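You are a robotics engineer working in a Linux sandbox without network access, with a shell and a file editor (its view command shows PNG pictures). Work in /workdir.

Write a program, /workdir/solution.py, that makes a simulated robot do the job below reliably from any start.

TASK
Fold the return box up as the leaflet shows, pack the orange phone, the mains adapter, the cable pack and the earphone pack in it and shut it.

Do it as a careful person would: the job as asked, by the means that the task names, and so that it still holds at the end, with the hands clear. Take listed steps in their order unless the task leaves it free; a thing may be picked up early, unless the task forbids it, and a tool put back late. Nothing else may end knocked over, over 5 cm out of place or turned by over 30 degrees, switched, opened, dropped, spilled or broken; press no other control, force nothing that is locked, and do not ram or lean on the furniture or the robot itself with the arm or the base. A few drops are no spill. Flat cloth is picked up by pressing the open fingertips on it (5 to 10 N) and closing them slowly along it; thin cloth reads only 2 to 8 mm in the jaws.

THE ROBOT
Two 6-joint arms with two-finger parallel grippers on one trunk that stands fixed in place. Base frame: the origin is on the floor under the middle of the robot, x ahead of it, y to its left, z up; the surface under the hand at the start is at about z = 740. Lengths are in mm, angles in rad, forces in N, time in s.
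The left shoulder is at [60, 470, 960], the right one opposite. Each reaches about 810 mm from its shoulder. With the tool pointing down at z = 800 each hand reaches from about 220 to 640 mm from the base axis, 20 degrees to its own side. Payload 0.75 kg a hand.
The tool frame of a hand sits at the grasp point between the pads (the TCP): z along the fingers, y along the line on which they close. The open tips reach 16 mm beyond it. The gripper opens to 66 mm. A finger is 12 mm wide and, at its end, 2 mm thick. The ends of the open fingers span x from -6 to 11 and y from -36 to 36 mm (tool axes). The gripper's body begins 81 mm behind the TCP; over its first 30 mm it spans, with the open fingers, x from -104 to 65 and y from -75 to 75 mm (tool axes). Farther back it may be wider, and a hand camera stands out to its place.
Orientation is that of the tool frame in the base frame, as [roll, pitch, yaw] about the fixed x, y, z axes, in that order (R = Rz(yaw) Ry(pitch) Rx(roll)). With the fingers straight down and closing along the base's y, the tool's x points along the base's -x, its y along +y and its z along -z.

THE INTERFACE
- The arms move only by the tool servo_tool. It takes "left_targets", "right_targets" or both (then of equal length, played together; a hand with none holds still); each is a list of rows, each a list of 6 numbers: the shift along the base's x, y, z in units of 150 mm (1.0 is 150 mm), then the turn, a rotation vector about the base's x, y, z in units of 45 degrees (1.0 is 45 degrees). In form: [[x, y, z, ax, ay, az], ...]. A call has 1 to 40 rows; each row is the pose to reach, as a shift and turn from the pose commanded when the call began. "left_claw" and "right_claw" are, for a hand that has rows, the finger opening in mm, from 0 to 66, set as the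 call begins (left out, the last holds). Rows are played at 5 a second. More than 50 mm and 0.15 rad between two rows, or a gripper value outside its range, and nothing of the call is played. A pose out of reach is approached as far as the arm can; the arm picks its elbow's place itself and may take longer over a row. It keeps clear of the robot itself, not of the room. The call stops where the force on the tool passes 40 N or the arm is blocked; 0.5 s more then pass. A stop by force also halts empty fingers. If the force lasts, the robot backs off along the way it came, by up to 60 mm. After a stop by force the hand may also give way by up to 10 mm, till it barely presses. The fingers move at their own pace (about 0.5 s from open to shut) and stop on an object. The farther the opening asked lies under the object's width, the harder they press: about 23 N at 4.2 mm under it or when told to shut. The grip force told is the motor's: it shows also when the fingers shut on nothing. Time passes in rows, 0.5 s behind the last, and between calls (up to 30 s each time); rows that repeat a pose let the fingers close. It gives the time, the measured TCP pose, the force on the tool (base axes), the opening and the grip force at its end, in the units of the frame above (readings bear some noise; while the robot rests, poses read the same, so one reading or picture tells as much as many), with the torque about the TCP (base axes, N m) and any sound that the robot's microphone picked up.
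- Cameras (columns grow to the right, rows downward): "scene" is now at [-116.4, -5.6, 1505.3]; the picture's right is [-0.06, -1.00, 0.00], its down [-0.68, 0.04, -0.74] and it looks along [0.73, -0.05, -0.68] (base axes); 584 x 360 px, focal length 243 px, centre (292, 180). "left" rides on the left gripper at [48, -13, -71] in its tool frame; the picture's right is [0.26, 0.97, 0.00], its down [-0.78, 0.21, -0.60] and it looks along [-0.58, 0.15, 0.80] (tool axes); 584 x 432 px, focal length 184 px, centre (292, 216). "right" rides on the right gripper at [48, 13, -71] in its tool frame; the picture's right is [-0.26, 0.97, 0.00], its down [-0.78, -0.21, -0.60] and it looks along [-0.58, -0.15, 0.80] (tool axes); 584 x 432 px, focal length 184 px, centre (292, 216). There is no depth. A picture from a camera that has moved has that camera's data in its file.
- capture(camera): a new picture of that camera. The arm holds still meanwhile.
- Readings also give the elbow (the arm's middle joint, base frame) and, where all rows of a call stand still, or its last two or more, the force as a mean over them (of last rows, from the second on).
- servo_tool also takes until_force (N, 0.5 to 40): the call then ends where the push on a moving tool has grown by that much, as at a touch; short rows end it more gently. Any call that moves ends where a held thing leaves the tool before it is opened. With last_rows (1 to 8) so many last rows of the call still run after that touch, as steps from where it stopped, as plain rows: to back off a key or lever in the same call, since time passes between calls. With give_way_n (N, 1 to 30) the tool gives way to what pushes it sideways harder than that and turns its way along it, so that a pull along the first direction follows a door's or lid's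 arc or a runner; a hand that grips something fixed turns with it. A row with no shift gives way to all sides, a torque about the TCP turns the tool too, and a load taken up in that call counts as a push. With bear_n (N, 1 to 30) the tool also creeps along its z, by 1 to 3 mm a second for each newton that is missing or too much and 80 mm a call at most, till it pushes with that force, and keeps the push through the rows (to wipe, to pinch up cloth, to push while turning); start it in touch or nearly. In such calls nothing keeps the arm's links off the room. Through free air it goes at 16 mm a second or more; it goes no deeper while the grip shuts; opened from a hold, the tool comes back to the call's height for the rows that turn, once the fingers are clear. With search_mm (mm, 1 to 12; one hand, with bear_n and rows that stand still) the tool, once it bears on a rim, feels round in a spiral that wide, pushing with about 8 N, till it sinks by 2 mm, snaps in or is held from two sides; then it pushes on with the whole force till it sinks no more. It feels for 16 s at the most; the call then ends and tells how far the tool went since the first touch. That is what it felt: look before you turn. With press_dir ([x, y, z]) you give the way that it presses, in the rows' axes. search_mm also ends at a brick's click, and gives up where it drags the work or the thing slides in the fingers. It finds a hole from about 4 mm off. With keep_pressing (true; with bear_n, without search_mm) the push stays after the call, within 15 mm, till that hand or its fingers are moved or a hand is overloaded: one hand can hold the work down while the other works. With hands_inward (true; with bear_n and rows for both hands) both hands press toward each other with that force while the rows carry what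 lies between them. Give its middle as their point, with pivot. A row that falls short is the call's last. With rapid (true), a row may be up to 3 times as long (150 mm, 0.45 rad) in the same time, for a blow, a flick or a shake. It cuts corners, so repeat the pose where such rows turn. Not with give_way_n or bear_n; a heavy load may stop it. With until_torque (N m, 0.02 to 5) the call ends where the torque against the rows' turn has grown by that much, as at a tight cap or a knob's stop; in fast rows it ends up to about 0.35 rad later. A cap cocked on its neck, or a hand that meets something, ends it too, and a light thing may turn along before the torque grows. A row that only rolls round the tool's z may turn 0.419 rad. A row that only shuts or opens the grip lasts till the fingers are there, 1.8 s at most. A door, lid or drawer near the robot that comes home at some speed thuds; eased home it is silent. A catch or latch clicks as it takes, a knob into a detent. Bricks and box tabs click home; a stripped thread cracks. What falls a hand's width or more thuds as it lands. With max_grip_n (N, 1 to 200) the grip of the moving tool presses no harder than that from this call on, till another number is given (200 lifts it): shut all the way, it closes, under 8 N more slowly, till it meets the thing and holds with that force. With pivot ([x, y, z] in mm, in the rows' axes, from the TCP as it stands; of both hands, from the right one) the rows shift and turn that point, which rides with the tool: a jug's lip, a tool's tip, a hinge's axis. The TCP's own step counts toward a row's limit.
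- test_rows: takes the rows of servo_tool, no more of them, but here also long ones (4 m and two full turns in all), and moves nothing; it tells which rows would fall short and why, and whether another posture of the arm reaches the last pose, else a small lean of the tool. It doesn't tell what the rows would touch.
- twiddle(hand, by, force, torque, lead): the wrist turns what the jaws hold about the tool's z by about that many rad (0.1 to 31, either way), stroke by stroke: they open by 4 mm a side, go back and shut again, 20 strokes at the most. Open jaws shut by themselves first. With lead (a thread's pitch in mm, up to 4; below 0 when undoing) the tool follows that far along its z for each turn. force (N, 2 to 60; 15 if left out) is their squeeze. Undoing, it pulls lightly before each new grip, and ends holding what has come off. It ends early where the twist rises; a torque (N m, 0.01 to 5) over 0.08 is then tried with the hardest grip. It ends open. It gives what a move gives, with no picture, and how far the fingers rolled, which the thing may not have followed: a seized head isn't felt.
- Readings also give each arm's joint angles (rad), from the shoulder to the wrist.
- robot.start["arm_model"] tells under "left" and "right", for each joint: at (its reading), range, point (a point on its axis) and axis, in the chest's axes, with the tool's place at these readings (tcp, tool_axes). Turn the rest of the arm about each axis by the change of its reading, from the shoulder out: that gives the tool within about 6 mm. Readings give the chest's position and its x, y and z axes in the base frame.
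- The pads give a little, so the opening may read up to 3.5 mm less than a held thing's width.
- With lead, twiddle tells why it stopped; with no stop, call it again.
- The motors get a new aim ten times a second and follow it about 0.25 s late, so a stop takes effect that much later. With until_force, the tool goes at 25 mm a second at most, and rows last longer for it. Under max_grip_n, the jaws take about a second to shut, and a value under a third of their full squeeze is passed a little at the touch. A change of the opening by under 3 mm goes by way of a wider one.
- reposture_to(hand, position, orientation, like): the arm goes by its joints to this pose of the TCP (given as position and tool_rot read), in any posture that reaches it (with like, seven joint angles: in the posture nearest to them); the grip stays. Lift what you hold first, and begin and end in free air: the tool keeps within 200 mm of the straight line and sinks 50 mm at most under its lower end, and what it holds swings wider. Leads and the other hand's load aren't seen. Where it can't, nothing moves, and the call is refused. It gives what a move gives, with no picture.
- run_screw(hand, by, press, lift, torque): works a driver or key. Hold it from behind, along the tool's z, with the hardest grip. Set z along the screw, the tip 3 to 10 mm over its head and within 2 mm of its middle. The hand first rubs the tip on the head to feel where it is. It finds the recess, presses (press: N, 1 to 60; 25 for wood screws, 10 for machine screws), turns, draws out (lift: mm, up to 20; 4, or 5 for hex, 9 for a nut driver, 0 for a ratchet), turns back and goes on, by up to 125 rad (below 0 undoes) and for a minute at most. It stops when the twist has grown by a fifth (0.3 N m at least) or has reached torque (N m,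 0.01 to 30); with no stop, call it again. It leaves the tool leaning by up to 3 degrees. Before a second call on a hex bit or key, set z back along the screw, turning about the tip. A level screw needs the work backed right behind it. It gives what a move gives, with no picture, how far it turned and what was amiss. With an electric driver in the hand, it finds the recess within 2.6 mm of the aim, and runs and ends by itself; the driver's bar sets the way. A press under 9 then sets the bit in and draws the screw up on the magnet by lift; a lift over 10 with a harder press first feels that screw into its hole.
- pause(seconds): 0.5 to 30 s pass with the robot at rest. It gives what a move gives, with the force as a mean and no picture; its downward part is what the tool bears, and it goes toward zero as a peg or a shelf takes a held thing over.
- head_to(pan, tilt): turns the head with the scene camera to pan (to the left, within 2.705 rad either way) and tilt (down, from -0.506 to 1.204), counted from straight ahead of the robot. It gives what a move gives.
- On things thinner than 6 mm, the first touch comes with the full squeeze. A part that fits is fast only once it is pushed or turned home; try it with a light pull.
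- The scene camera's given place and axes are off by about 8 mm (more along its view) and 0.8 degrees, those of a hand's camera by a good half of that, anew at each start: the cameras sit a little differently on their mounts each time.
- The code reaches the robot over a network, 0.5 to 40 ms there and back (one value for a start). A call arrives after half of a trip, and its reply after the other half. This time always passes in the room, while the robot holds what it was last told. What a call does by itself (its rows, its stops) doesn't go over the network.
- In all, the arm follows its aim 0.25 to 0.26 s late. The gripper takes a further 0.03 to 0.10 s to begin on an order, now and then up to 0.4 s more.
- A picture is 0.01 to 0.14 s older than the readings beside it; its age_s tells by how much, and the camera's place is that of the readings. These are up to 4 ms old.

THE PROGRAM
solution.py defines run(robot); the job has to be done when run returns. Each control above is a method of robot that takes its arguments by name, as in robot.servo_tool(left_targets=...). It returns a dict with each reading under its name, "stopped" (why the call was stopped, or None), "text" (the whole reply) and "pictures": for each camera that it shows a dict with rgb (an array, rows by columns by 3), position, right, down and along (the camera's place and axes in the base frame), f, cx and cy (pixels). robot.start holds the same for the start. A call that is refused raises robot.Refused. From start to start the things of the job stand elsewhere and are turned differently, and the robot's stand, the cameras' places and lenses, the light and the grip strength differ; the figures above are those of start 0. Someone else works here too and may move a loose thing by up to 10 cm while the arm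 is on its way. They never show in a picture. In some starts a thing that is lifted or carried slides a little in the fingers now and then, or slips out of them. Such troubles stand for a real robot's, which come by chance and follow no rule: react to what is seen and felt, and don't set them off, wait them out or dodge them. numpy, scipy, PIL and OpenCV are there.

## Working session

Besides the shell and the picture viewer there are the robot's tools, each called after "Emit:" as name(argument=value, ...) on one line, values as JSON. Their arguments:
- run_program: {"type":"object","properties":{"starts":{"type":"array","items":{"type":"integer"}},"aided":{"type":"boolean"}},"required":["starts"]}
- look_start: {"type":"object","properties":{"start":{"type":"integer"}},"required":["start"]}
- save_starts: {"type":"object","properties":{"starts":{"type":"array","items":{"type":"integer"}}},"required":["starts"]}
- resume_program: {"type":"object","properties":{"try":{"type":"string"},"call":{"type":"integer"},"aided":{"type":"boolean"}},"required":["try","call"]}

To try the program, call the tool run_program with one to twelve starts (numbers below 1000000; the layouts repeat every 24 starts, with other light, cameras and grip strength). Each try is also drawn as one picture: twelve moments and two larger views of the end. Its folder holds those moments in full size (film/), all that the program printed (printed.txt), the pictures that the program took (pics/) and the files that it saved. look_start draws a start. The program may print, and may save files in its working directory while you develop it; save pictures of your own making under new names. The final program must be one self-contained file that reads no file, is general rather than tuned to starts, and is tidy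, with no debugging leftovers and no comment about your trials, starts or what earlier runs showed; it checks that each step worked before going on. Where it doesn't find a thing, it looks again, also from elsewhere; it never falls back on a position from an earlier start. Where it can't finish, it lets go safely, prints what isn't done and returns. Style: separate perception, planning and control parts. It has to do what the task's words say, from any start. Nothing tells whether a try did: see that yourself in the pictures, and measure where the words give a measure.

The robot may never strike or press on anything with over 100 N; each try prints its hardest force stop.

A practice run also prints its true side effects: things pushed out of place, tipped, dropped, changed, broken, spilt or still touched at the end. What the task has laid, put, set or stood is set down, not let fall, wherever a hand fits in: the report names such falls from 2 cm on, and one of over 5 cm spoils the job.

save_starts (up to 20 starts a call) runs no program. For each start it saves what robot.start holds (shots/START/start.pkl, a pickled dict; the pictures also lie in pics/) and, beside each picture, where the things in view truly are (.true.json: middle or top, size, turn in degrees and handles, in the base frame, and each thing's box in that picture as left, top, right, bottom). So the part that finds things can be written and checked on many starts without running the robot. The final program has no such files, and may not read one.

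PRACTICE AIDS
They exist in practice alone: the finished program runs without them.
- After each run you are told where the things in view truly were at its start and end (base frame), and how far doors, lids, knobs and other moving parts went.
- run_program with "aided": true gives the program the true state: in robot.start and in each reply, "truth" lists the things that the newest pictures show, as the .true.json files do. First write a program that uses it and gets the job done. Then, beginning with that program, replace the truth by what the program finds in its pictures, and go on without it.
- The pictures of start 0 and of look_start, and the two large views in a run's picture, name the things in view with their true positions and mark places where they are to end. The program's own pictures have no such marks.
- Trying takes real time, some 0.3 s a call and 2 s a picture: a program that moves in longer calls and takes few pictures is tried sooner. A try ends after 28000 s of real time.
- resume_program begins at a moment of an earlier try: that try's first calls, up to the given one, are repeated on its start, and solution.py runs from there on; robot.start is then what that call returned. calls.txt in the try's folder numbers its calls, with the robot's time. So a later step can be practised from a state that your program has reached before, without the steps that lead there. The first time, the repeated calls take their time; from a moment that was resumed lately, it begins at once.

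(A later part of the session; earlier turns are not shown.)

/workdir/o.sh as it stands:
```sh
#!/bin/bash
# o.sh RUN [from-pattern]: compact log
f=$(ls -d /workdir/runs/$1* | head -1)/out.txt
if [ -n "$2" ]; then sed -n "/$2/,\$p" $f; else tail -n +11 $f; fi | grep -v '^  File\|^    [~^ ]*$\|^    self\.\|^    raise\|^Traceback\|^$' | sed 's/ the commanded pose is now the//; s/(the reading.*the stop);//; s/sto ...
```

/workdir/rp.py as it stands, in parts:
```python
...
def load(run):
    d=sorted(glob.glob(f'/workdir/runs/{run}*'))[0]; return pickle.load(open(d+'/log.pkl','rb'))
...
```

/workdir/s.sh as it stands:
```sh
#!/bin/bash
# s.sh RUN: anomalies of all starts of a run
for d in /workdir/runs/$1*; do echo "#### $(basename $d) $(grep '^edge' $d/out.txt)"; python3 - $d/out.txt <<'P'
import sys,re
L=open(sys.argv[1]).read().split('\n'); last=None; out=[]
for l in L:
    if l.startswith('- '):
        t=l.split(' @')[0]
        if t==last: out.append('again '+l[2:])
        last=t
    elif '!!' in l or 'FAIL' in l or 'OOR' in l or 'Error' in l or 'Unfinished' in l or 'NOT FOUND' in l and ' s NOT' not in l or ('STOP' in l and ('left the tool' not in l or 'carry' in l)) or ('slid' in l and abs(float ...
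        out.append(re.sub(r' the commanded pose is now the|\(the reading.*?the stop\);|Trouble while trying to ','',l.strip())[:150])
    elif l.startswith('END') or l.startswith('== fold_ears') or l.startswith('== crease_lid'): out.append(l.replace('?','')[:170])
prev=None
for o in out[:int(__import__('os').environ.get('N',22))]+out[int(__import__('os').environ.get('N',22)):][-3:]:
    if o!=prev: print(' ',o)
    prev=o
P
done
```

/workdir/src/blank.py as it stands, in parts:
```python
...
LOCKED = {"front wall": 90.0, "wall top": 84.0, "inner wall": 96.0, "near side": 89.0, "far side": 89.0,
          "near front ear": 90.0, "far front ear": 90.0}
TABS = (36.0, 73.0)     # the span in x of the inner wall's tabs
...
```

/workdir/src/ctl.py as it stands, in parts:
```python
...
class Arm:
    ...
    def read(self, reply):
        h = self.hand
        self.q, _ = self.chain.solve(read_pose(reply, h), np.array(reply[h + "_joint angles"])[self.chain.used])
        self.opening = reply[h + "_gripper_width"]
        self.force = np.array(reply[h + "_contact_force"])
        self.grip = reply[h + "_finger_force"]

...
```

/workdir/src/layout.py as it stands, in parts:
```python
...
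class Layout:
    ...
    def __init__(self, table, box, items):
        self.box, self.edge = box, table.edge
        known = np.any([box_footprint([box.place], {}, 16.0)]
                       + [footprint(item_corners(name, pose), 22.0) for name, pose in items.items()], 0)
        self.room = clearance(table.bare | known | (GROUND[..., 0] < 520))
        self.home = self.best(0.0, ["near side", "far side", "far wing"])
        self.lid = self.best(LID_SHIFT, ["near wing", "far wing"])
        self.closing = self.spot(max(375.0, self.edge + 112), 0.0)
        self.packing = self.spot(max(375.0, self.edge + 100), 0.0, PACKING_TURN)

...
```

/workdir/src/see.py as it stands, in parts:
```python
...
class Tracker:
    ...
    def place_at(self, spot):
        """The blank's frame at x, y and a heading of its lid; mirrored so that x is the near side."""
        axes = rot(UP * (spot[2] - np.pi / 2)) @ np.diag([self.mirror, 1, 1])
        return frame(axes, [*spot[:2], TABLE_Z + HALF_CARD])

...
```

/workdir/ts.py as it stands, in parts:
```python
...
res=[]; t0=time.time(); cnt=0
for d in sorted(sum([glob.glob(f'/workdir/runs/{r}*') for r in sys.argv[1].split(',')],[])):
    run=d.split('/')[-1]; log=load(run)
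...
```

Emit:
run_program(starts=[121,122,123,125,126,127,128,130], aided=true)

```text
start 121: the program ran to its end; ended at 1260 s after 828 calls; force stops 0; side effects: none; picture: runs/083_start121/film.png
truly, at the start (base frame, mm): return box middle [438.0, -87.0, 741.0], turned -173.0 degrees; orange phone middle [667.0, 241.0, 748.0], turned -141.0 degrees; return box inside top [438.0, -89.0, 743.0], turned -173.0 degrees; mains adapter middle [539.0, 178.0, 751.0], turned -147.0 degrees; cable pack middle [467.0, -457.0, 750.0], turned 149.0 degrees; earphone pack middle [649.0, -421.0, 749.0], turned -70.0 degrees; return box inner wall middle [418.0, 66.0, 741.0], turned to -0.0 degrees (shut 90.0, open 0.0); return box wall top middle [421.0, 39.0, 741.0], turned to -0.0 degrees (shut 90.0, open 0.0); return box right front ear middle [302.0, -4.0, 741.0], turned to -0.0 degrees (shut 90.0, open 0.0); return box front wall middle [425.0, 11.0, 741.0], turned to -0.0 degrees (shut 90.0, open 0.0); return box right side middle [315.0, -103.0, 741.0], turned to 0.0 degrees (shut 90.0, open 0.0); return box left front ear middle [547.0, 28.0, 741.0], turned to -0.0 degrees (shut 90.0, open 0.0); return box right back ear middle [328.0, -200.0, 741.0], turned to 0.0 degrees (shut 90.0, open 0.0); return box right lid wing middle [351.0, -295.0, 741.0], turned to 0.0 degrees (shut 90.0, open 0.0); return box back wall middle [450.0, -185.0, 741.0], turned to -0.0 degrees (shut 90.0, open 0.0); return box left side middle [560.0, -71.0, 741.0], turned to 0.0 degrees (shut 90.0, open 0.0)
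truly, at the end (base frame, mm): return box middle [372.0, 3.0, 741.0], turned -177.0 degrees; return box wall top middle [368.0, 74.0, 791.0], turned to 81.9 degrees (shut 90.0, open 0.0); return box front wall middle [368.0, 78.0, 766.0], turned to 89.5 degrees (shut 90.0, open 0.0); return box back wall middle [375.0, -72.0, 766.0], turned to 87.5 degrees (shut 90.0, open 0.0); return box inner wall middle [369.0, 71.0, 767.0], turned to 97.2 degrees (shut 90.0, open 0.0); return box lid flap middle [369.0, 66.0, 769.0], turned to 86.7 degrees (shut 90.0, open 0.0)
truly, parts that move: return box inner wall turns from 90 (shut) to 0 (open) degrees: -0 at the start, -0 to 109.6 on the way, 97.2 at the end; return box wall top turns from 90 (shut) to 0 (open) degrees: -0 at the start, -0 to 96.3 on the way, 81.9 at the end; return box right front ear turns from 90 (shut) to 0 (open) degrees: -0 at the start, -27.1 to 148.2 on the way, 89.6 at the end; return box front wall turns from 90 (shut) to 0 (open) degrees: -0 at the start, -0.1 to 92.1 on the way, 89.5 at the end; return box right side turns from 90 (shut) to 0 (open) degrees: 0 at the start, 0 to 146 on the way, 89.4 at the end; return box left front ear turns from 90 (shut) to 0 (open) degrees: -0 at the start, -23.2 to 148.8 on the way, 89.6 at the end; return box right back ear turns from 90 (shut) to 0 (open) degrees: 0 at the start, -27.1 to 152.8 on the way, 89.4 at the end; return box right lid wing turns from 90 (shut) to 0 (open) degrees: 0 at the start, 0 to 172 on the way, 100.3 at the end

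start 122: the program ran to its end; ended at 1199 s after 801 calls; force stops 0; side effects: none; picture: runs/083_start122/film.png
truly, at the start (base frame, mm): return box middle [424.0, -20.0, 741.0], turned 157.0 degrees; orange phone middle [545.0, 337.0, 748.0], turned 39.0 degrees; return box inside top [424.0, -21.0, 743.0], turned 157.0 degrees; mains adapter middle [375.0, 270.0, 751.0], turned 134.0 degrees; cable pack middle [552.0, -274.0, 750.0], turned -57.0 degrees; earphone pack middle [559.0, -388.0, 749.0], turned 101.0 degrees; return box right front ear middle [349.0, 120.0, 741.0], turned to -0.0 degrees (shut 90.0, open 0.0); return box right side middle [310.0, 28.0, 741.0], turned to 0.0 degrees (shut 90.0, open 0.0); return box lid middle [350.0, -197.0, 741.0], turned to 0.0 degrees (shut 90.0, open 0.0); return box wall top middle [473.0, 97.0, 741.0], turned to -0.0 degrees (shut 90.0, open 0.0); return box front wall middle [462.0, 71.0, 741.0], turned to -0.0 degrees (shut 90.0, open 0.0); return box back wall middle [386.0, -111.0, 741.0], turned to -0.0 degrees (shut 90.0, open 0.0); return box inner wall middle [484.0, 122.0, 741.0], turned to -0.0 degrees (shut 90.0, open 0.0); return box right lid wing middle [245.0, -157.0, 741.0], turned to 0.0 degrees (shut 90.0, open 0.0); return box right back ear middle [273.0, -63.0, 741.0], turned to 0.0 degrees (shut 90.0, open 0.0); return box lid flap middle [316.0, -279.0, 741.0], turned to 0.0 degrees (shut 90.0, open 0.0)
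truly, at the end (base frame, mm): return box middle [370.0, -5.0, 741.0], turned 179.0 degrees; return box wall top middle [371.0, 66.0, 791.0], turned to 81.6 degrees (shut 90.0, open 0.0); return box back wall middle [369.0, -80.0, 766.0], turned to 87.5 degrees (shut 90.0, open 0.0); return box front wall middle [371.0, 70.0, 766.0], turned to 89.5 degrees (shut 90.0, open 0.0); return box inner wall middle [371.0, 63.0, 767.0], turned to 97.5 degrees (shut 90.0, open 0.0); return box lid flap middle [371.0, 58.0, 769.0], turned to 86.6 degrees (shut 90.0, open 0.0)
truly, parts that move: return box right front ear turns from 90 (shut) to 0 (open) degrees: -0 at the start, -27.9 to 149 on the way, 89.6 at the end; return box right side turns from 90 (shut) to 0 (open) degrees: 0 at the start, 0 to 146.4 on the way, 89.4 at the end; return box lid turns from 90 (shut) to 0 (open) degrees: 0 at the start, -0.3 to 93.1 on the way, 93.1 at the end; return box wall top turns from 90 (shut) to 0 (open) degrees: -0 at the start, -0 to 97.2 on the way, 81.6 at the end; return box front wall turns from 90 (shut) to 0 (open) degrees: -0 at the start, -0.1 to 91.8 on the way, 89.5 at the end; return box back wall turns from 90 (shut) to 0 (open) degrees: -0 at the start, -1.6 to 90.5 on the way, 87.5 at the end; return box inner wall turns from 90 (shut) to 0 (open) degrees: -0 at the start, -0 to 107.1 on the way, 97.5 at the end; return box right lid wing turns from 90 (shut) to 0 (open) degrees: 0 at the start, 0 to 172 on the way, 100.4 at the end

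start 123: the program ran to its end; ended at 748 s after 544 calls; force stops 1, the hardest at 46 N; side effects: none; picture: runs/083_start123/film.png
truly, at the start (base frame, mm): return box middle [344.0, -84.0, 741.0], turned -160.0 degrees; orange phone middle [356.0, 212.0, 748.0], turned -154.0 degrees; return box inside top [345.0, -85.0, 743.0], turned -160.0 degrees; mains adapter middle [561.0, 155.0, 751.0], turned -75.0 degrees; cable pack middle [587.0, -398.0, 750.0], turned 88.0 degrees; earphone pack middle [478.0, -458.0, 749.0], turned -9.0 degrees; return box lid flap middle [439.0, -349.0, 741.0], turned to 0.0 degrees (shut 90.0, open 0.0); return box lid middle [409.0, -265.0, 741.0], turned to -0.0 degrees (shut 90.0, open 0.0); return box left lid wing middle [517.0, -230.0, 741.0], turned to 0.0 degrees (shut 90.0, open 0.0); return box right lid wing middle [304.0, -306.0, 741.0], turned to 0.0 degrees (shut 90.0, open 0.0); return box back wall middle [378.0, -177.0, 741.0], turned to -0.0 degrees (shut 90.0, open 0.0); return box wall top middle [302.0, 35.0, 741.0], turned to -0.0 degrees (shut 90.0, open 0.0); return box front wall middle [311.0, 9.0, 741.0], turned to -0.0 degrees (shut 90.0, open 0.0); return box inner wall middle [293.0, 61.0, 741.0], turned to -0.0 degrees (shut 90.0, open 0.0); return box left back ear middle [494.0, -135.0, 741.0], turned to 0.0 degrees (shut 90.0, open 0.0); return box right front ear middle [194.0, -31.0, 741.0], turned to -0.0 degrees (shut 90.0, open 0.0)
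truly, at the end (base frame, mm): return box middle [403.0, -2.0, 741.0], turned -179.0 degrees; orange phone middle [297.0, 278.0, 748.0], turned -86.0 degrees; return box inside top [403.0, -3.0, 743.0], turned -179.0 degrees; mains adapter middle [568.0, 221.0, 751.0], turned -75.0 degrees; cable pack middle [587.0, -398.0, 750.0], turned 88.0 degrees; earphone pack middle [478.0, -458.0, 749.0], turned -9.0 degrees; blue plug middle [350.0, 378.0, 744.0], turned 0.0 degrees; return box lid flap middle [411.0, -283.0, 742.0], turned to 0.8 degrees (shut 90.0, open 0.0); return box right lid wing middle [295.0, -200.0, 742.0], turned to 0.1 degrees (shut 90.0, open 0.0); return box lid middle [408.0, -194.0, 741.0], turned to -0.0 degrees (shut 90.0, open 0.0); return box wall top middle [401.0, 98.0, 787.0], turned to 15.0 degrees (shut 90.0, open 0.0); return box left lid wing middle [521.0, -194.0, 742.0], turned to 0.1 degrees (shut 90.0, open 0.0); return box inner wall middle [401.0, 79.0, 803.0], turned to 73.9 degrees (shut 90.0, open 0.0); return box right back ear middle [331.0, -75.0, 768.0], turned to 88.9 degrees (shut 90.0, open 0.0); return box back wall middle [406.0, -100.0, 741.0], turned to 0.0 degrees (shut 90.0, open 0.0); return box left back ear middle [479.0, -71.0, 768.0], turned to 89.3 degrees (shut 90.0, open 0.0)
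truly, parts that move: return box lid flap turns from 90 (shut) to 0 (open) degrees: 0 at the start, 0 to 0.8 on the way, 0.8 at the end; return box lid turns from 90 (shut) to 0 (open) degrees: -0 at the start, -0.5 to 2 on the way, -0 at the end; return box left lid wing turns from 90 (shut) to 0 (open) degrees: 0 at the start, 0 to 0.2 on the way, 0.1 at the end; return box right lid wing turns from 90 (shut) to 0 (open) degrees: 0 at the start, 0 to 0.2 on the way, 0.1 at the end; return box back wall turns from 90 (shut) to 0 (open) degrees: -0 at the start, -1.4 to 6.4 on the way, 0 at the end; return box wall top turns from 90 (shut) to 0 (open) degrees: -0 at the start, -0 to 44.5 on the way, 15 at the end; return box front wall turns from 90 (shut) to 0 (open) degrees: -0 at the start, -0.1 to 103.1 on the way, 59.4 at the end; return box inner wall turns from 90 (shut) to 0 (open) degrees: -0 at the start, -0 to 125.8 on the way, 73.9 at the end

start 125: the program ran to its end; ended at 1128 s after 742 calls; force stops 0; side effects: none; picture: runs/083_start125/film.png
truly, at the start (base frame, mm): return box middle [401.0, -59.0, 741.0], turned 153.0 degrees; orange phone middle [586.0, 188.0, 748.0], turned 176.0 degrees; return box inside top [400.0, -60.0, 743.0], turned 153.0 degrees; mains adapter middle [451.0, 285.0, 751.0], turned -139.0 degrees; cable pack middle [618.0, -329.0, 750.0], turned 174.0 degrees; earphone pack middle [430.0, -397.0, 749.0], turned 14.0 degrees; return box back wall middle [356.0, -147.0, 741.0], turned to -0.0 degrees (shut 90.0, open 0.0); return box right front ear middle [336.0, 86.0, 741.0], turned to -0.0 degrees (shut 90.0, open 0.0); return box lid middle [313.0, -230.0, 741.0], turned to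 -0.0 degrees (shut 90.0, open 0.0); return box right side middle [290.0, -3.0, 741.0], turned to 0.0 degrees (shut 90.0, open 0.0); return box right back ear middle [246.0, -90.0, 741.0], turned to 0.0 degrees (shut 90.0, open 0.0); return box right lid wing middle [211.0, -181.0, 741.0], turned to 0.0 degrees (shut 90.0, open 0.0); return box left back ear middle [466.0, -202.0, 741.0], turned to 0.0 degrees (shut 90.0, open 0.0); return box lid flap middle [273.0, -309.0, 741.0], turned to 0.0 degrees (shut 90.0, open 0.0); return box left lid wing middle [413.0, -284.0, 741.0], turned to 0.0 degrees (shut 90.0, open 0.0); return box front wall middle [445.0, 29.0, 741.0], turned to -0.0 degrees (shut 90.0, open 0.0)
truly, at the end (base frame, mm): return box middle [374.0, 2.0, 741.0], turned -180.0 degrees; return box wall top middle [374.0, 73.0, 791.0], turned to 80.6 degrees (shut 90.0, open 0.0); return box front wall middle [374.0, 76.0, 766.0], turned to 89.5 degrees (shut 90.0, open 0.0); return box back wall middle [374.0, -73.0, 766.0], turned to 87.4 degrees (shut 90.0, open 0.0); return box inner wall middle [374.0, 69.0, 768.0], turned to 98.5 degrees (shut 90.0, open 0.0); return box lid flap middle [374.0, 65.0, 773.0], turned to 87.9 degrees (shut 90.0, open 0.0)
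truly, parts that move: return box back wall turns from 90 (shut) to 0 (open) degrees: -0 at the start, -0.6 to 90.5 on the way, 87.4 at the end; return box right front ear turns from 90 (shut) to 0 (open) degrees: -0 at the start, -27.4 to 150.3 on the way, 89.6 at the end; return box lid turns from 90 (shut) to 0 (open) degrees: -0 at the start, -0.6 to 92.3 on the way, 91.7 at the end; return box right side turns from 90 (shut) to 0 (open) degrees: 0 at the start, 0 to 146.1 on the way, 89.5 at the end; return box right back ear turns from 90 (shut) to 0 (open) degrees: 0 at the start, -27.3 to 154.1 on the way, 89.4 at the end; return box right lid wing turns from 90 (shut) to 0 (open) degrees: 0 at the start, 0 to 172 on the way, 100.1 at the end; return box left back ear turns from 90 (shut) to 0 (open) degrees: 0 at the start, -27.4 to 156.7 on the way, 89.4 at the end; return box lid flap turns from 90 (shut) to 0 (open) degrees: 0 at the start, 0 to 131.3 on the way, 87.9 at the end

start 126: the program ran to its end; ended at 1280 s after 847 calls; force stops 0; side effects: none; picture: runs/083_start126/film.png
truly, at the start (base frame, mm): return box middle [398.0, -26.0, 741.0], turned 178.0 degrees; orange phone middle [581.0, 311.0, 748.0], turned 4.0 degrees; return box inside top [398.0, -28.0, 743.0], turned 178.0 degrees; mains adapter middle [299.0, 193.0, 751.0], turned 176.0 degrees; cable pack middle [422.0, -422.0, 750.0], turned 96.0 degrees; earphone pack middle [636.0, -383.0, 749.0], turned -23.0 degrees; return box right front ear middle [278.0, 78.0, 741.0], turned to -0.0 degrees (shut 90.0, open 0.0); return box wall top middle [402.0, 101.0, 741.0], turned to -0.0 degrees (shut 90.0, open 0.0); return box front wall middle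 [401.0, 73.0, 741.0], turned to -0.0 degrees (shut 90.0, open 0.0); return box inner wall middle [403.0, 128.0, 741.0], turned to -0.0 degrees (shut 90.0, open 0.0); return box right side middle [275.0, -22.0, 741.0], turned to 0.0 degrees (shut 90.0, open 0.0); return box lid middle [392.0, -218.0, 741.0], turned to 0.0 degrees (shut 90.0, open 0.0); return box right lid wing middle [279.0, -218.0, 741.0], turned to 0.0 degrees (shut 90.0, open 0.0); return box lid flap middle [390.0, -307.0, 741.0], turned to 0.0 degrees (shut 90.0, open 0.0); return box left front ear middle [525.0, 70.0, 741.0], turned to -0.0 degrees (shut 90.0, open 0.0); return box back wall middle [395.0, -125.0, 741.0], turned to -0.0 degrees (shut 90.0, open 0.0)
truly, at the end (base frame, mm): return box middle [376.0, 7.0, 741.0], turned -179.0 degrees; return box wall top middle [374.0, 78.0, 791.0], turned to 83.9 degrees (shut 90.0, open 0.0); return box front wall middle [374.0, 81.0, 766.0], turned to 89.4 degrees (shut 90.0, open 0.0); return box back wall middle [377.0, -68.0, 766.0], turned to 87.5 degrees (shut 90.0, open 0.0); return box inner wall middle [374.0, 74.0, 767.0], turned to 95.2 degrees (shut 90.0, open 0.0); return box lid flap middle [374.0, 70.0, 769.0], turned to 86.7 degrees (shut 90.0, open 0.0)
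truly, parts that move: return box right front ear turns from 90 (shut) to 0 (open) degrees: -0 at the start, -31.7 to 147 on the way, 89.6 at the end; return box wall top turns from 90 (shut) to 0 (open) degrees: -0 at the start, -0 to 97.4 on the way, 83.9 at the end; return box front wall turns from 90 (shut) to 0 (open) degrees: -0 at the start, -0.1 to 91.9 on the way, 89.4 at the end; return box inner wall turns from 90 (shut) to 0 (open) degrees: -0 at the start, -0 to 102.7 on the way, 95.2 at the end; return box right side turns from 90 (shut) to 0 (open) degrees: 0 at the start, 0 to 147.8 on the way, 89.4 at the end; return box lid turns from 90 (shut) to 0 (open) degrees: 0 at the start, -1.6 to 93 on the way, 93 at the end; return box right lid wing turns from 90 (shut) to 0 (open) degrees: 0 at the start, 0 to 172 on the way, 100.4 at the end; return box lid flap turns from 90 (shut) to 0 (open) degrees: 0 at the start, 0 to 120.4 on the way, 86.7 at the end

start 127: the program ran to its end; ended at 1236 s after 826 calls; force stops 1, the hardest at 40 N; side effects: none; picture: runs/083_start127/film.png
truly, at the start (base frame, mm): return box middle [410.0, -88.0, 741.0], turned -159.0 degrees; orange phone middle [437.0, 151.0, 748.0], turned 80.0 degrees; return box inside top [411.0, -89.0, 743.0], turned -159.0 degrees; mains adapter middle [334.0, 254.0, 751.0], turned -54.0 degrees; cable pack middle [516.0, -447.0, 750.0], turned 45.0 degrees; earphone pack middle [283.0, -415.0, 749.0], turned 114.0 degrees; return box inner wall middle [356.0, 56.0, 741.0], turned to -0.0 degrees (shut 90.0, open 0.0); return box wall top middle [365.0, 31.0, 741.0], turned to -0.0 degrees (shut 90.0, open 0.0); return box front wall middle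 [375.0, 4.0, 741.0], turned to -0.0 degrees (shut 90.0, open 0.0); return box right front ear middle [259.0, -38.0, 741.0], turned to -0.0 degrees (shut 90.0, open 0.0); return box right lid wing middle [374.0, -311.0, 741.0], turned to 0.0 degrees (shut 90.0, open 0.0); return box left front ear middle [490.0, 49.0, 741.0], turned to -0.0 degrees (shut 90.0, open 0.0); return box right back ear middle [330.0, -224.0, 741.0], turned to 0.0 degrees (shut 90.0, open 0.0); return box lid middle [479.0, -268.0, 741.0], turned to 0.0 degrees (shut 90.0, open 0.0); return box back wall middle [445.0, -180.0, 741.0], turned to -0.0 degrees (shut 90.0, open 0.0); return box right side middle [295.0, -132.0, 741.0], turned to 0.0 degrees (shut 90.0, open 0.0)
truly, at the end (base frame, mm): return box middle [379.0, 4.0, 741.0], turned -180.0 degrees; return box wall top middle [378.0, 75.0, 791.0], turned to 84.0 degrees (shut 90.0, open 0.0); return box front wall middle [378.0, 78.0, 766.0], turned to 89.4 degrees (shut 90.0, open 0.0); return box back wall middle [379.0, -71.0, 766.0], turned to 89.0 degrees (shut 90.0, open 0.0); return box inner wall middle [378.0, 71.0, 767.0], turned to 95.1 degrees (shut 90.0, open 0.0); return box lid flap middle [378.0, 67.0, 769.0], turned to 88.5 degrees (shut 90.0, open 0.0)
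truly, parts that move: return box inner wall turns from 90 (shut) to 0 (open) degrees: -0 at the start, -0 to 106.3 on the way, 95.1 at the end; return box wall top turns from 90 (shut) to 0 (open) degrees: -0 at the start, -0 to 97.6 on the way, 84 at the end; return box front wall turns from 90 (shut) to 0 (open) degrees: -0 at the start, -0.1 to 91.8 on the way, 89.4 at the end; return box right front ear turns from 90 (shut) to 0 (open) degrees: -0 at the start, -28 to 146.1 on the way, 89.6 at the end; return box right lid wing turns from 90 (shut) to 0 (open) degrees: 0 at the start, 0 to 172 on the way, 100.5 at the end; return box left front ear turns from 90 (shut) to 0 (open) degrees: -0 at the start, -26.1 to 151.2 on the way, 89.6 at the end; return box right back ear turns from 90 (shut) to 0 (open) degrees: 0 at the start, -28 to 155.1 on the way, 89.5 at the end; return box lid turns from 90 (shut) to 0 (open) degrees: 0 at the start, -1.3 to 91.5 on the way, 91.5 at the end

start 128: the program ran to its end; ended at 1118 s after 728 calls; force stops 0; side effects: none; picture: runs/083_start128/film.png
truly, at the start (base frame, mm): return box middle [417.0, -26.0, 741.0], turned 156.0 degrees; orange phone middle [483.0, 309.0, 748.0], turned 153.0 degrees; return box inside top [416.0, -28.0, 743.0], turned 156.0 degrees; mains adapter middle [345.0, 265.0, 751.0], turned -108.0 degrees; cable pack middle [506.0, -360.0, 750.0], turned -95.0 degrees; earphone pack middle [560.0, -199.0, 749.0], turned 89.0 degrees; return box back wall middle [377.0, -116.0, 741.0], turned to -0.0 degrees (shut 90.0, open 0.0); return box lid middle [339.0, -202.0, 741.0], turned to -0.0 degrees (shut 90.0, open 0.0); return box right front ear middle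 [344.0, 115.0, 741.0], turned to -0.0 degrees (shut 90.0, open 0.0); return box right back ear middle [264.0, -66.0, 741.0], turned to 0.0 degrees (shut 90.0, open 0.0); return box right lid wing middle [234.0, -159.0, 741.0], turned to 0.0 degrees (shut 90.0, open 0.0); return box right side middle [303.0, 24.0, 741.0], turned to 0.0 degrees (shut 90.0, open 0.0); return box lid flap middle [303.0, -284.0, 741.0], turned to 0.0 degrees (shut 90.0, open 0.0); return box left back ear middle [490.0, -166.0, 741.0], turned to 0.0 degrees (shut 90.0, open 0.0); return box left lid wing middle [441.0, -250.0, 741.0], turned to 0.0 degrees (shut 90.0, open 0.0); return box front wall middle [456.0, 64.0, 741.0], turned to -0.0 degrees (shut 90.0, open 0.0)
truly, at the end (base frame, mm): return box middle [379.0, 1.0, 741.0], turned 180.0 degrees; return box wall top middle [379.0, 72.0, 791.0], turned to 82.4 degrees (shut 90.0, open 0.0); return box back wall middle [379.0, -74.0, 766.0], turned to 88.1 degrees (shut 90.0, open 0.0); return box front wall middle [379.0, 75.0, 766.0], turned to 89.5 degrees (shut 90.0, open 0.0); return box inner wall middle [379.0, 68.0, 767.0], turned to 96.7 degrees (shut 90.0, open 0.0)
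truly, parts that move: return box back wall turns from 90 (shut) to 0 (open) degrees: -0 at the start, -0.5 to 90.5 on the way, 88.1 at the end; return box lid turns from 90 (shut) to 0 (open) degrees: -0 at the start, -0.4 to 92.9 on the way, 92.9 at the end; return box right front ear turns from 90 (shut) to 0 (open) degrees: -0 at the start, -26.9 to 146.8 on the way, 89.6 at the end; return box right back ear turns from 90 (shut) to 0 (open) degrees: 0 at the start, -26.8 to 153.9 on the way, 89.5 at the end; return box right lid wing turns from 90 (shut) to 0 (open) degrees: 0 at the start, 0 to 172 on the way, 99.9 at the end; return box right side turns from 90 (shut) to 0 (open) degrees: 0 at the start, 0 to 146 on the way, 89.4 at the end; return box lid flap turns from 90 (shut) to 0 (open) degrees: 0 at the start, 0 to 119.9 on the way, 87 at the end; return box left back ear turns from 90 (shut) to 0 (open) degrees: 0 at the start, -26.3 to 157.7 on the way, 89.5 at the end

start 130: the program ran to its end; ended at 1056 s after 718 calls; force stops 0; side effects: none; picture: runs/083_start130/film.png
truly, at the start (base frame, mm): return box middle [422.0, -56.0, 741.0], turned 148.0 degrees; orange phone middle [400.0, 316.0, 748.0], turned -131.0 degrees; return box inside top [421.0, -57.0, 743.0], turned 148.0 degrees; mains adapter middle [358.0, 210.0, 751.0], turned 126.0 degrees; cable pack middle [611.0, -361.0, 750.0], turned 70.0 degrees; earphone pack middle [437.0, -398.0, 749.0], turned 167.0 degrees; return box left lid wing middle [413.0, -281.0, 741.0], turned to 0.0 degrees (shut 90.0, open 0.0); return box lid middle [319.0, -218.0, 741.0], turned to -0.0 degrees (shut 90.0, open 0.0); return box left back ear middle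 [474.0, -204.0, 741.0], turned to 0.0 degrees (shut 90.0, open 0.0); return box back wall middle [369.0, -139.0, 741.0], turned to -0.0 degrees (shut 90.0, open 0.0); return box lid flap middle [271.0, -293.0, 741.0], turned to 0.0 degrees (shut 90.0, open 0.0); return box right side middle [317.0, 10.0, 741.0], turned to 0.0 degrees (shut 90.0, open 0.0); return box right front ear middle [370.0, 95.0, 741.0], turned to -0.0 degrees (shut 90.0, open 0.0); return box left side middle [526.0, -122.0, 741.0], turned to 0.0 degrees (shut 90.0, open 0.0); return box right lid wing middle [222.0, -160.0, 741.0], turned to 0.0 degrees (shut 90.0, open 0.0); return box right back ear middle [265.0, -73.0, 741.0], turned to 0.0 degrees (shut 90.0, open 0.0)
truly, at the end (base frame, mm): return box middle [451.0, 171.0, 741.0], turned -103.0 degrees; orange phone middle [402.0, 325.0, 748.0], turned -123.0 degrees; cable pack middle [611.0, -361.0, 750.0], turned 70.0 degrees; blue plug middle [400.0, 428.0, 744.0], turned 0.0 degrees; return box left side middle [474.0, 268.0, 766.0], turned to 88.9 degrees (shut 90.0, open 0.0); return box wall top middle [382.0, 188.0, 791.0], turned to 81.3 degrees (shut 90.0, open 0.0); return box front wall middle [379.0, 188.0, 766.0], turned to 89.5 degrees (shut 90.0, open 0.0); return box inner wall middle [386.0, 187.0, 767.0], turned to 97.7 degrees (shut 90.0, open 0.0); return box left back ear middle [536.0, 225.0, 767.0], turned to 90.4 degrees (shut 90.0, open 0.0); return box back wall middle [542.0, 149.0, 757.0], turned to 40.0 degrees (shut 90.0, open 0.0); return box lid middle [607.0, 134.0, 823.0], turned to 5.8 degrees (shut 90.0, open 0.0)
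truly, parts that move: return box left lid wing turns from 90 (shut) to 0 (open) degrees: 0 at the start, 0 to 172 on the way, 100.4 at the end; return box lid turns from 90 (shut) to 0 (open) degrees: -0 at the start, -1.1 to 18.7 on the way, 5.8 at the end; return box left back ear turns from 90 (shut) to 0 (open) degrees: 0 at the start, -24.6 to 157.6 on the way, 90.4 at the end; return box back wall turns from 90 (shut) to 0 (open) degrees: -0 at the start, -0.8 to 43.7 on the way, 40 at the end; return box lid flap turns from 90 (shut) to 0 (open) degrees: 0 at the start, 0 to 119.1 on the way, 64.1 at the end; return box right side turns from 90 (shut) to 0 (open) degrees: 0 at the start, 0 to 146.8 on the way, 89 at the end; return box right front ear turns from 90 (shut) to 0 (open) degrees: -0 at the start, -27.9 to 148.2 on the way, 89.6 at the end; return box left side turns from 90 (shut) to 0 (open) degrees: 0 at the start, 0 to 145.2 on the way, 88.9 at the end
```

```bash
cd /workdir; N=12 ./s.sh 083 | grep -v "== fold_ears\|== crease_lid"
```

```text
#### 083_start121 edge 252 home 418.0 lid 406.0
  again pack the earphone pack @682
  again pack the orange phone @731
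  END [372 3 182.8] FW90 WT82 IW97 BW88 lid93 flap87 NS89 NFE90 NBE89 nw100 FS89 FFE90 FBE89 fw100
  END ora[ 30. -15.  10.] mai[-56. -19.  12.] cab[42. 44. 12.] ear[-41.  38.  10.]
#### 083_start122 edge 254 home 390.0 lid 408.0
  again make room for the blank @42
  again lay the blank straight @79
  !399 OOR r as the arm can: row 1 (row 1: the arm can't take that pose from this posture; short by 0.0 mm and 0.052 rad) fold_front>seat_tabs
  END [370 -5 179.2] FW90 WT82 IW98 BW88 lid93 flap87 NS89 NFE90 NBE89 nw100 FS89 FFE90 FBE89 fw100
  END ora[ 30. -18.  10.] mai[-56. -23.  12.] cab[40. 45. 12.] ear[-42.  36.  10.]
#### 083_start123 edge 221 home 398.0 lid 398.0
  again make room for the blank @42
  again lay the blank straight @74
  !374 STOP stopped in row 1 (left hand): the force on the tool passed its limit at 46 N (the readings fold_front>roll_front
  !! lock the front wall: stopped in row 1 (left hand): the force on the tool passed its limit at 46 N  measured one
  again lock the front wall @382
  !! lock the front wall: the inner wall does not come in
  again lock the front wall @435
  !! lock the front wall: the inner wall does not come in
  again lock the front wall @488
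  !! lock the front wall: the inner wall does not come in
  raise Unfinished(f"could not {task}")
  job.Unfinished: could not lock the front wall
  END [403 -2 181.4] FW59 WT15 IW74 flap1 NS85 NFE86 NBE89 FS85 FFE87 FBE89
  END ora[  99. -283.    6.] mai[-170. -219.   10.] cab[-174.  401.    8.] ear[-63. 458.   8.]
#### 083_start125 edge 249 home 416.0 lid 404.0
  END [374 2 180.0] FW90 WT81 IW98 BW87 lid92 flap88 NS90 NFE90 NBE89 nw100 FS90 FFE90 FBE89 fw100
  END ora[ 29. -16.  10.] mai[-56. -22.  12.] cab[42. 45. 12.] ear[-40.  36.  10.]
#### 083_start126 edge 220 home 398.0 lid 398.0
  !! raise the back wall: the lid does not lift
  again raise the back wall @620
  !! raise the back wall: the lid does not lift
  again raise the back wall @645
  !! raise the back wall: the lid does not lift
  again raise the back wall @670
  END [376 7 181.2] FW89 WT84 IW95 BW88 lid93 flap87 NS89 NFE90 NBE89 nw100 FS89 FFE90 FBE89 fw100
  END ora[ 27. -17.  10.] mai[-54. -21.  12.] cab[37. 43. 12.] ear[-35.  36.  10.]
#### 083_start127 edge 215 home 398.0 lid 398.0
  again make room for the blank @42
  !391 STOP stopped in row 1 (right hand): the force on the tool passed its limit at 40 N (the reading fold_front>seat_tabs
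  !! lock the front wall: stopped in row 1 (right hand): the force on the tool passed its limit at 40 N  measured one
  again lock the front wall @399
  !445 OOR r as the arm can: row 1 (row 1: the arm can't take that pose from this posture; short by 0.0 mm and 0.052 rad) fold_front>seat_tabs
  !! raise the back wall: the lid does not lift
  again raise the back wall @630
  item mains l NOT FOUND
  !! pack the mains adapter: the mains adapter is not where it was
  again pack the mains adapter @746
  END [379 4 180.4] FW89 WT84 IW95 BW89 lid92 flap88 NS89 NFE90 NBE90 nw100 FS89 FFE90 FBE90 fw98
  END ora[ 29. -18.  10.] mai[-58. -21.  12.] cab[43. 44. 12.] ear[-44.  38.  10.]
#### 083_start128 edge 244 home 410.0 lid 398.0
  again make room for the blank @42
  !364 OOR ar as the arm can: row 1 (row 1: the arm can't take that pose from this posture; short by 0.0 mm and 0.07 rad) fold_front>seat_tabs
  item mains l NOT FOUND [0.2, 0.14]
  item mains l NOT FOUND [0.36, 0.16, 0.12]
  !! pack the mains adapter: the mains adapter is not where it was
  again pack the mains adapter @648
  END [379 1 180.0] FW90 WT82 IW97 BW88 lid93 flap87 NS89 NFE90 NBE90 nw100 FS89 FFE90 FBE90 fw100
  END ora[ 25. -16.  10.] mai[-57. -22.  12.] cab[43. 45. 12.] ear[-40.  36.  10.]
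#### 083_start130 edge 249 home 416.0 lid 402.0
  !! raise the back wall: the lid does not lift
  again raise the back wall @557
  !! raise the back wall: the lid does not lift
  again raise the back wall @582
  645s 225/0.20 FAIL e-75,-173,-0.9
  !! Not in sight: mains adapter, earphone pack
  again pack the earphone pack @652
  !! pack the earphone pack: the earphone pack is not in sight
  !! Not in sight: mains adapter, earphone pack
  again pack the earphone pack @665
  job.Unfinished: could not pack the earphone pack
  END [451 171 256.6] FW90 WT81 IW98 BW40 lid6 flap64 NS89 NFE90 NBE89 nw101 FS89 FFE90 FBE90 fw100
  END ora[-139.  -83.    6.] mai[-142.   38.   10.] cab[481. 279.   8.] ear[134.   3.   8.]
```

```bash
cd /workdir && ./o.sh 083_start123 "== fold_ears" | head -12; python tr.py 083_start123 325 376 left FW WT IW | cut -c1-100; echo; ./o.sh 083_start130 "== raise_back" | head -24
```

```text
== fold_ears call 284 clock 442 [406 -7 178.0] NS85? NFE86? NBE89? FS85? FFE87? FBE90?
- lock the front wall @284
  298l 29/1.00 e6,3,0.6 FS85:88 see_edge
  317l 28/0.93 e7,6,0.6 FW2:-2 WT14:36~3 IW20:8~3 see_edge
  340l 117/0.97 e6,3,0.2 FW48:48 WT14:29 fold_front
  !374 STOP row 1 (left hand): the force on the tool passed its limit at 46 N (the readings fold_front>roll_front
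  !! lock the front wall: row 1 (left hand): the force on the tool passed its limit at 46 N  measured one
  382s 256/0.97 e5,4,0.1 FW59?:61 WT22:45~5 IW21:61~5 NS76?:75 NFE88?:83 FS75?:83 
- lock the front wall @382
  394l 96/0.70 e6,3,-0.1 WT22:39~4 fold_front
  !! lock the front wall: the inner wall does not come in
  435s 247/0.96 e9,2,0.0 FW59?:53 WT21:50~5 IW61:62~5 NS85?:81 FS85?:89 
325 raise_fron -4,-130,39 -3,-184,1 w66 F 8,-6,8 2/14/20 t-167.3,30.7 b407,-8
326 raise_fron -4,-130,39 -3,-184,1 w65 F 7,-4,8 2/14/20 t-167.3,30.7 b407,-8
327 raise_fron -4,-129,39 -4,-183,2 w65 F 7,-5,10 2/14/20 t-167.3,30.7 b407,-8
328 raise_fron -2,-117,40 -1,-170,2 w66 F 7,-5,4 2/14/20 t-167.3,30.7 b407,-8
329 raise_fron -2,-101,40 -1,-154,2 w66 F 7,-6,4 2/14/20 t-167.3,30.7 b407,-8
330 raise_fron -5,-92,66 -5,-145,28 w66 F 1,-2,-8 9/16/21 t-161.1,43.4 b407,-8
331 raise_fron -4,-76,93 -3,-130,55 w66 F -0,-2,-9 25/21/27 t-137.4,69.6 b407,-8
332 raise_fron -4,-50,115 -2,-103,76 w66 F 9,-10,1 48/22/28 t-103.0,88.6 b407,-8
333 raise_fron -4,-18,121 -2,-71,83 w66 F 8,-10,2 70/22/29 t-65.6,92.4 b407,-8
334 raise_fron -4,7,118 -3,-46,79 w66 F 8,-10,4 88/22/29 t-37.9,85.5 b407,-8
335 raise_fron -4,8,117 -3,-45,79 w66 F 5,-6,2 89/22/29 t-36.8,85.0 b407,-8
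336 raise_fron -4,-72,100 -4,-125,62 w66 F -5,4,1 48/14/20 t-116.6,88.3 b407,-8
337 raise_fron -4,-97,117 -3,-151,80 w66 F -10,7,-5 48/14/20 t-116.6,88.3 b407,-8
338 fold_front -3,-98,120 -2,-152,83 w66 F 2,-0,-7 48/14/20 t-116.6,88.3 b407,-8
339 fold_front 2,-118,117 2,-182,106 w66 F 9,-8,-0 48/14/20 t-116.6,88.3 b407,-8
341 roll_front 1,-121,119 1,-186,108 w66 F 0,0,-2 48/14/20 t-116.6,88.3 b407,-8
342 roll_front 2,-125,112 2,-172,89 w52 F -3,2,3 48/14/20 t-116.6,88.3 b407,-8
343 roll_front 1,-124,55 1,-171,32 w52 F -1,-0,4 48/14/20 t-116.6,88.3 b407,-8
344 roll_front 1,-116,51 1,-163,28 w52 F 9,-6,3 49/14/20 t-115.3,88.9 b407,-8
345 roll_front 0,-104,56 1,-151,33 w52 F 7,-5,-0 58/14/20 t-100.4,94.4 b407,-8
346 roll_front 1,-101,58 1,-148,35 w52 F 10,-8,3 61/14/20 t-94.9,95.8 b407,-8
347 roll_front 1,-95,60 2,-142,37 w52 F 10,-9,2 66/14/20 t-86.2,97.3 b407,-8
348 roll_front 0,-88,63 1,-135,40 w52 F 10,-8,2 73/14/20 t-74.2,98.1 b407,-8
349 roll_front 0,-80,64 1,-127,41 w52 F 10,-8,3 80/14/20 t-62.3,97.4 b407,-8
350 roll_front 1,-72,64 1,-119,41 w52 F 8,-8,4 88/14/20 t-49.2,94.8 b407,-8
351 roll_front 1,-69,64 1,-116,41 w52 F 9,-10,6 90/16/20 t-45.3,93.3 b407,-8
352 roll_front 1,-69,62 1,-117,39 w53 F 9,-8,7 91/17/20 t-43.3,92.5 b407,-8
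353 roll_front 0,-68,61 0,-115,38 w52 F 12,-12,9 91/22/23 t-38.2,88.3 b407,-8
354 roll_front 0,-67,61 -0,-114,38 w52 F 14,-11,11 91/25/25 t-34.0,84.4 b407,-8
355 roll_front 0,-65,60 -0,-112,38 w52 F 14,-14,10 92/28/26 t-29.8,80.6 b408,-8
356 roll_front 0,-59,59 0,-106,37 w52 F 12,-14,6 99/25/27 t-22.5,77.2 b408,-8
357 roll_front -2,-52,61 -2,-99,39 w52 F 11,-13,4 100/24/26 t-20.7,76.3 b408,-8
358 roll_front -3,-45,65 -2,-92,42 w52 F 11,-11,3 100/24/28 t-20.1,75.4 b408,-8
359 roll_front -2,-40,65 -1,-87,42 w52 F 9,-13,4 101/25/30 t-18.9,73.4 b408,-8
360 roll_front -2,-37,63 -1,-83,40 w52 F 8,-11,6 102/28/34 t-15.5,66.9 b408,-8
361 roll_front -1,-34,59 -1,-78,38 w48 F 7,-11,6 102/32/38 t-12.7,59.3 b408,-8
362 roll_front -1,-33,58 -1,-78,39 w48 F 9,-12,12 103/32/38 t-12.1,58.6 b408,-8
363 roll_front -2,-33,57 -2,-75,42 w44 F 10,-13,18 103/33/38 t-11.8,57.6 b408,-8
364 roll_front -1,-33,58 -1,-76,44 w45 F 9,-11,18 103/33/38 t-11.9,57.4 b408,-8
365 roll_front -2,-34,57 -2,-73,46 w41 F 6,-8,18 103/34/38 t-12.0,56.8 b408,-8
366 roll_front -1,-34,57 -1,-75,48 w41 F 6,-4,17 102/34/39 t-12.4,56.7 b408,-9
367 roll_front -1,-34,57 -2,-71,50 w37 F 8,-5,19 102/35/40 t-12.7,55.7 b408,-9
368 roll_front -1,-35,57 -1,-69,52 w34 F 6,-2,17 101/36/40 t-13.2,55.2 b408,-9
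369 roll_front -2,-38,57 -2,-67,54 w29 F 7,-4,18 98/38/42 t-15.5,54.8 b408,-9
370 roll_front -2,-36,55 -2,-67,55 w31 F 20,-19,26 100/40/40 t-13.5,52.6 b408,-9
371 roll_front -2,-36,55 -2,-67,56 w32 F 15,-12,27 100/40/39 t-13.7,52.7 b408,-9
372 roll_front -2,-36,55 -2,-68,56 w32 F 11,-11,29 100/41/39 t-13.7,52.5 b408,-9
373 roll_front -2,-36,55 -2,-68,55 w32 F 9,-11,32 100/41/39 t-13.8,52.4 b408,-9
374 roll_front -1,-36,55 -2,-62,55 w26 F -1,0,6 100/44/36 t-13.9,52.4 b408,-9
375  -2,-36,56 -2,-60,56 w24 F 4,-4,2 98/44/37 t-15.2,53.4 b408,-9
376  1,-37,96 0,-60,97 w24 F 1,-2,-6 76/23/22 t-60.5,94.2 b408,-9

== raise_back call 618 clock 934 [381 5 181.9] FW90 WT81 IW98? BW44 lid7 flap64 NS89? NFE90? NBE88? nw101 FS89? FFE90? FBE90? fw100
- slide the box @618
  621l 72/0.83 e-3,-5,-1.1 grip_wall
  628s 305/0.96 e-2,-8,-0.3 
- pack the earphone pack @628
  630r 0/0.00 none e-2,-8,-0.0 pick
    item earph r [437, -398, 749] t0 e-10,-6,-1 [1.24, 1.24]
  632r 0/0.00 none e-2,-8,-0.0 pick
    item earph r [437, -398, 749] t0 e-10,-6,-2 [1.31, 1.31]
  637r 12/0.00 none e-72,-166,-0.2 BW40:38~3 regauge
    held earph guess [421, 35, 799] t31 e-3,-6,-0 z814 slid 0.0
  645s 225/0.20 FAIL e-75,-173,-0.9 
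    item mains s NOT FOUND [1.09]
    item earph s NOT FOUND [1.21]
  646s 283/0.96 e3,-7,-1.1 NBE89?:88 
    item mains s NOT FOUND 
    item earph s NOT FOUND 
  648s 278/0.96 e2,-7,-1.1 lid6?:7 
    item mains s NOT FOUND 
    item earph s NOT FOUND 
  650s 283/0.96 e2,-7,-1.1 
    item mains s NOT FOUND [0.64]
    item earph s NOT FOUND [0.64]
  652s 278/0.96 e3,-6,-1.1 
```

```bash
cd /workdir && cat > t8.py <<'E'
"""t8.py RUNS: roll stats"""
from rp import *
for d in sorted(sum([glob.glob(f'runs/{r}*') for r in sys.argv[1].split(',')],[])):
    st,calls,looks=load(d[5:]); rows=[c for c in calls if c[2].endswith('roll_front')]
    if not rows: continue
    first=[rows[0]]
    for c in rows[1:]:
        if c[0]==first[-1][0]+1: first.append(c)
    h='left' if np.ptp([c[3]['left_position'][2] for c in first])>30 else 'right'
    a=first[0][4]; out=[]
    for c in first:
        g=c[4]
        if g['front wall']>86 and len(out)<12: F=c[5][:3,:3].T@np.array(c[3][h+'_contact_force']); out.append(f"{g['front wall']:.0f}/{g['wall top']:.0f}/{g['inner wall']:.0f}({-F[1]:.0f},{F[2]:.0f})")
    print(d[5:].replace('_start','_'),h[0],*[f'{a[k]:.0f}' for k in FRONT+['near side','far side','near front ear','far front ear']],'|',*out[1:10])
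E
python t8.py 078,080,083
```

```text
080_100 l 49 23 13 84 84 86 86 | 87/25/13(9,5) 88/27/13(8,6) 90/27/13(7,7) 91/34/13(5,9) 92/36/14(12,7) 94/40/15(15,6) 94/39/18(12,5) 94/42/20(12,4) 94/43/21(13,4)
080_105 r 46 25 12 84 86 84 88 | 87/30/12(9,6) 87/33/13(9,8) 90/33/13(9,8) 91/38/14(9,10) 91/42/15(13,8) 92/49/16(14,8) 92/46/19(14,5) 92/47/20(12,6) 92/49/22(13,4)
080_111 r 49 24 8 83 85 84 87 | 89/24/8(6,2) 89/24/8(8,5) 90/27/8(9,7) 91/33/9(12,8) 91/38/10(10,10) 92/41/10(14,7) 93/44/12(14,6) 93/47/14(15,6) 93/48/16(14,4)
080_112 l 48 27 8 84 85 85 87 | 91/34/8(14,3) 91/39/10(12,5) 91/43/12(12,4) 91/47/13(12,4) 91/54/15(12,5) 92/59/16(8,8) 91/62/20(11,9) 91/64/25(11,12) 91/64/28(10,14)
080_117 l 48 30 4 84 83 84 85 | 88/34/4(9,4) 89/35/4(5,6) 89/37/4(5,8) 91/38/4(8,8) 92/46/5(13,8) 94/50/6(14,5) 93/50/8(13,5) 93/52/9(9,3) 93/56/11(10,6)
080_120 l 48 28 7 85 84 85 87 | 89/36/7(8,9) 91/37/7(12,5) 92/42/8(13,3) 92/45/10(11,3) 91/48/12(12,3) 92/52/13(12,4) 92/58/14(11,6) 92/61/16(12,7) 92/60/21(12,9)
083_121 l 48 29 4 84 83 85 86 | 88/31/4(11,4) 90/33/4(9,6) 91/35/4(9,6) 91/42/4(11,8) 92/45/5(15,6) 92/47/6(13,6) 92/50/8(11,4) 92/54/9(14,5) 92/57/11(12,5)
083_122 l 49 27 5 84 84 86 86 | 88/28/5(8,6) 91/30/5(10,3) 91/38/6(12,4) 91/43/8(10,4) 91/47/9(11,4) 92/51/11(11,3) 92/57/12(10,6) 92/64/13(8,8) 92/64/17(11,9)
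083_123 l 48 14 20 84 85 86 87 | 90/16/20(10,6) 91/17/20(8,7) 91/22/23(12,9) 91/25/25(11,11) 92/28/26(14,10) 99/25/27(14,6) 100/24/26(13,4) 100/24/28(11,3) 101/25/30(13,4)
083_125 l 48 28 6 84 84 87 85 | 89/35/6(9,5) 90/36/6(8,6) 90/36/6(9,7) 91/40/6(10,10) 92/47/7(14,8) 93/52/9(16,7) 93/52/10(13,4) 93/53/12(13,4) 92/55/13(13,4)
083_126 l 48 27 4 85 85 85 87 | 88/29/4(7,5) 88/30/4(9,5) 89/30/4(7,5) 91/32/4(9,7) 91/35/4(9,7) 91/42/5(14,6) 92/45/7(13,5) 92/49/10(12,4) 92/51/10(12,5)
083_127 l 47 28 7 84 84 84 87 | 91/37/8(12,3) 91/42/10(12,4) 91/47/12(12,4) 92/50/13(12,4) 92/55/14(10,5) 92/59/17(10,8) 92/61/21(10,10) 92/61/29(12,12) 91/60/31(8,16)
083_128 l 47 30 7 84 84 84 86 | 87/35/7(8,7) 87/39/7(9,8) 88/41/7(9,9) 91/43/7(11,8) 92/50/9(15,6) 92/50/10(13,5) 92/53/12(13,4) 92/56/13(13,5) 92/58/14(11,6)
083_130 l 49 29 4 84 84 85 86 | 87/33/4(8,5) 87/33/4(8,6) 88/33/4(9,5) 90/33/4(10,5) 91/35/4(13,5) 91/42/6(13,3) 91/47/8(11,4) 92/51/9(12,3) 92/55/11(14,4)
```

```bash
cd /workdir && python rp.py 083_start123 317 340 382 >/dev/null
```

```text
(no output)
```

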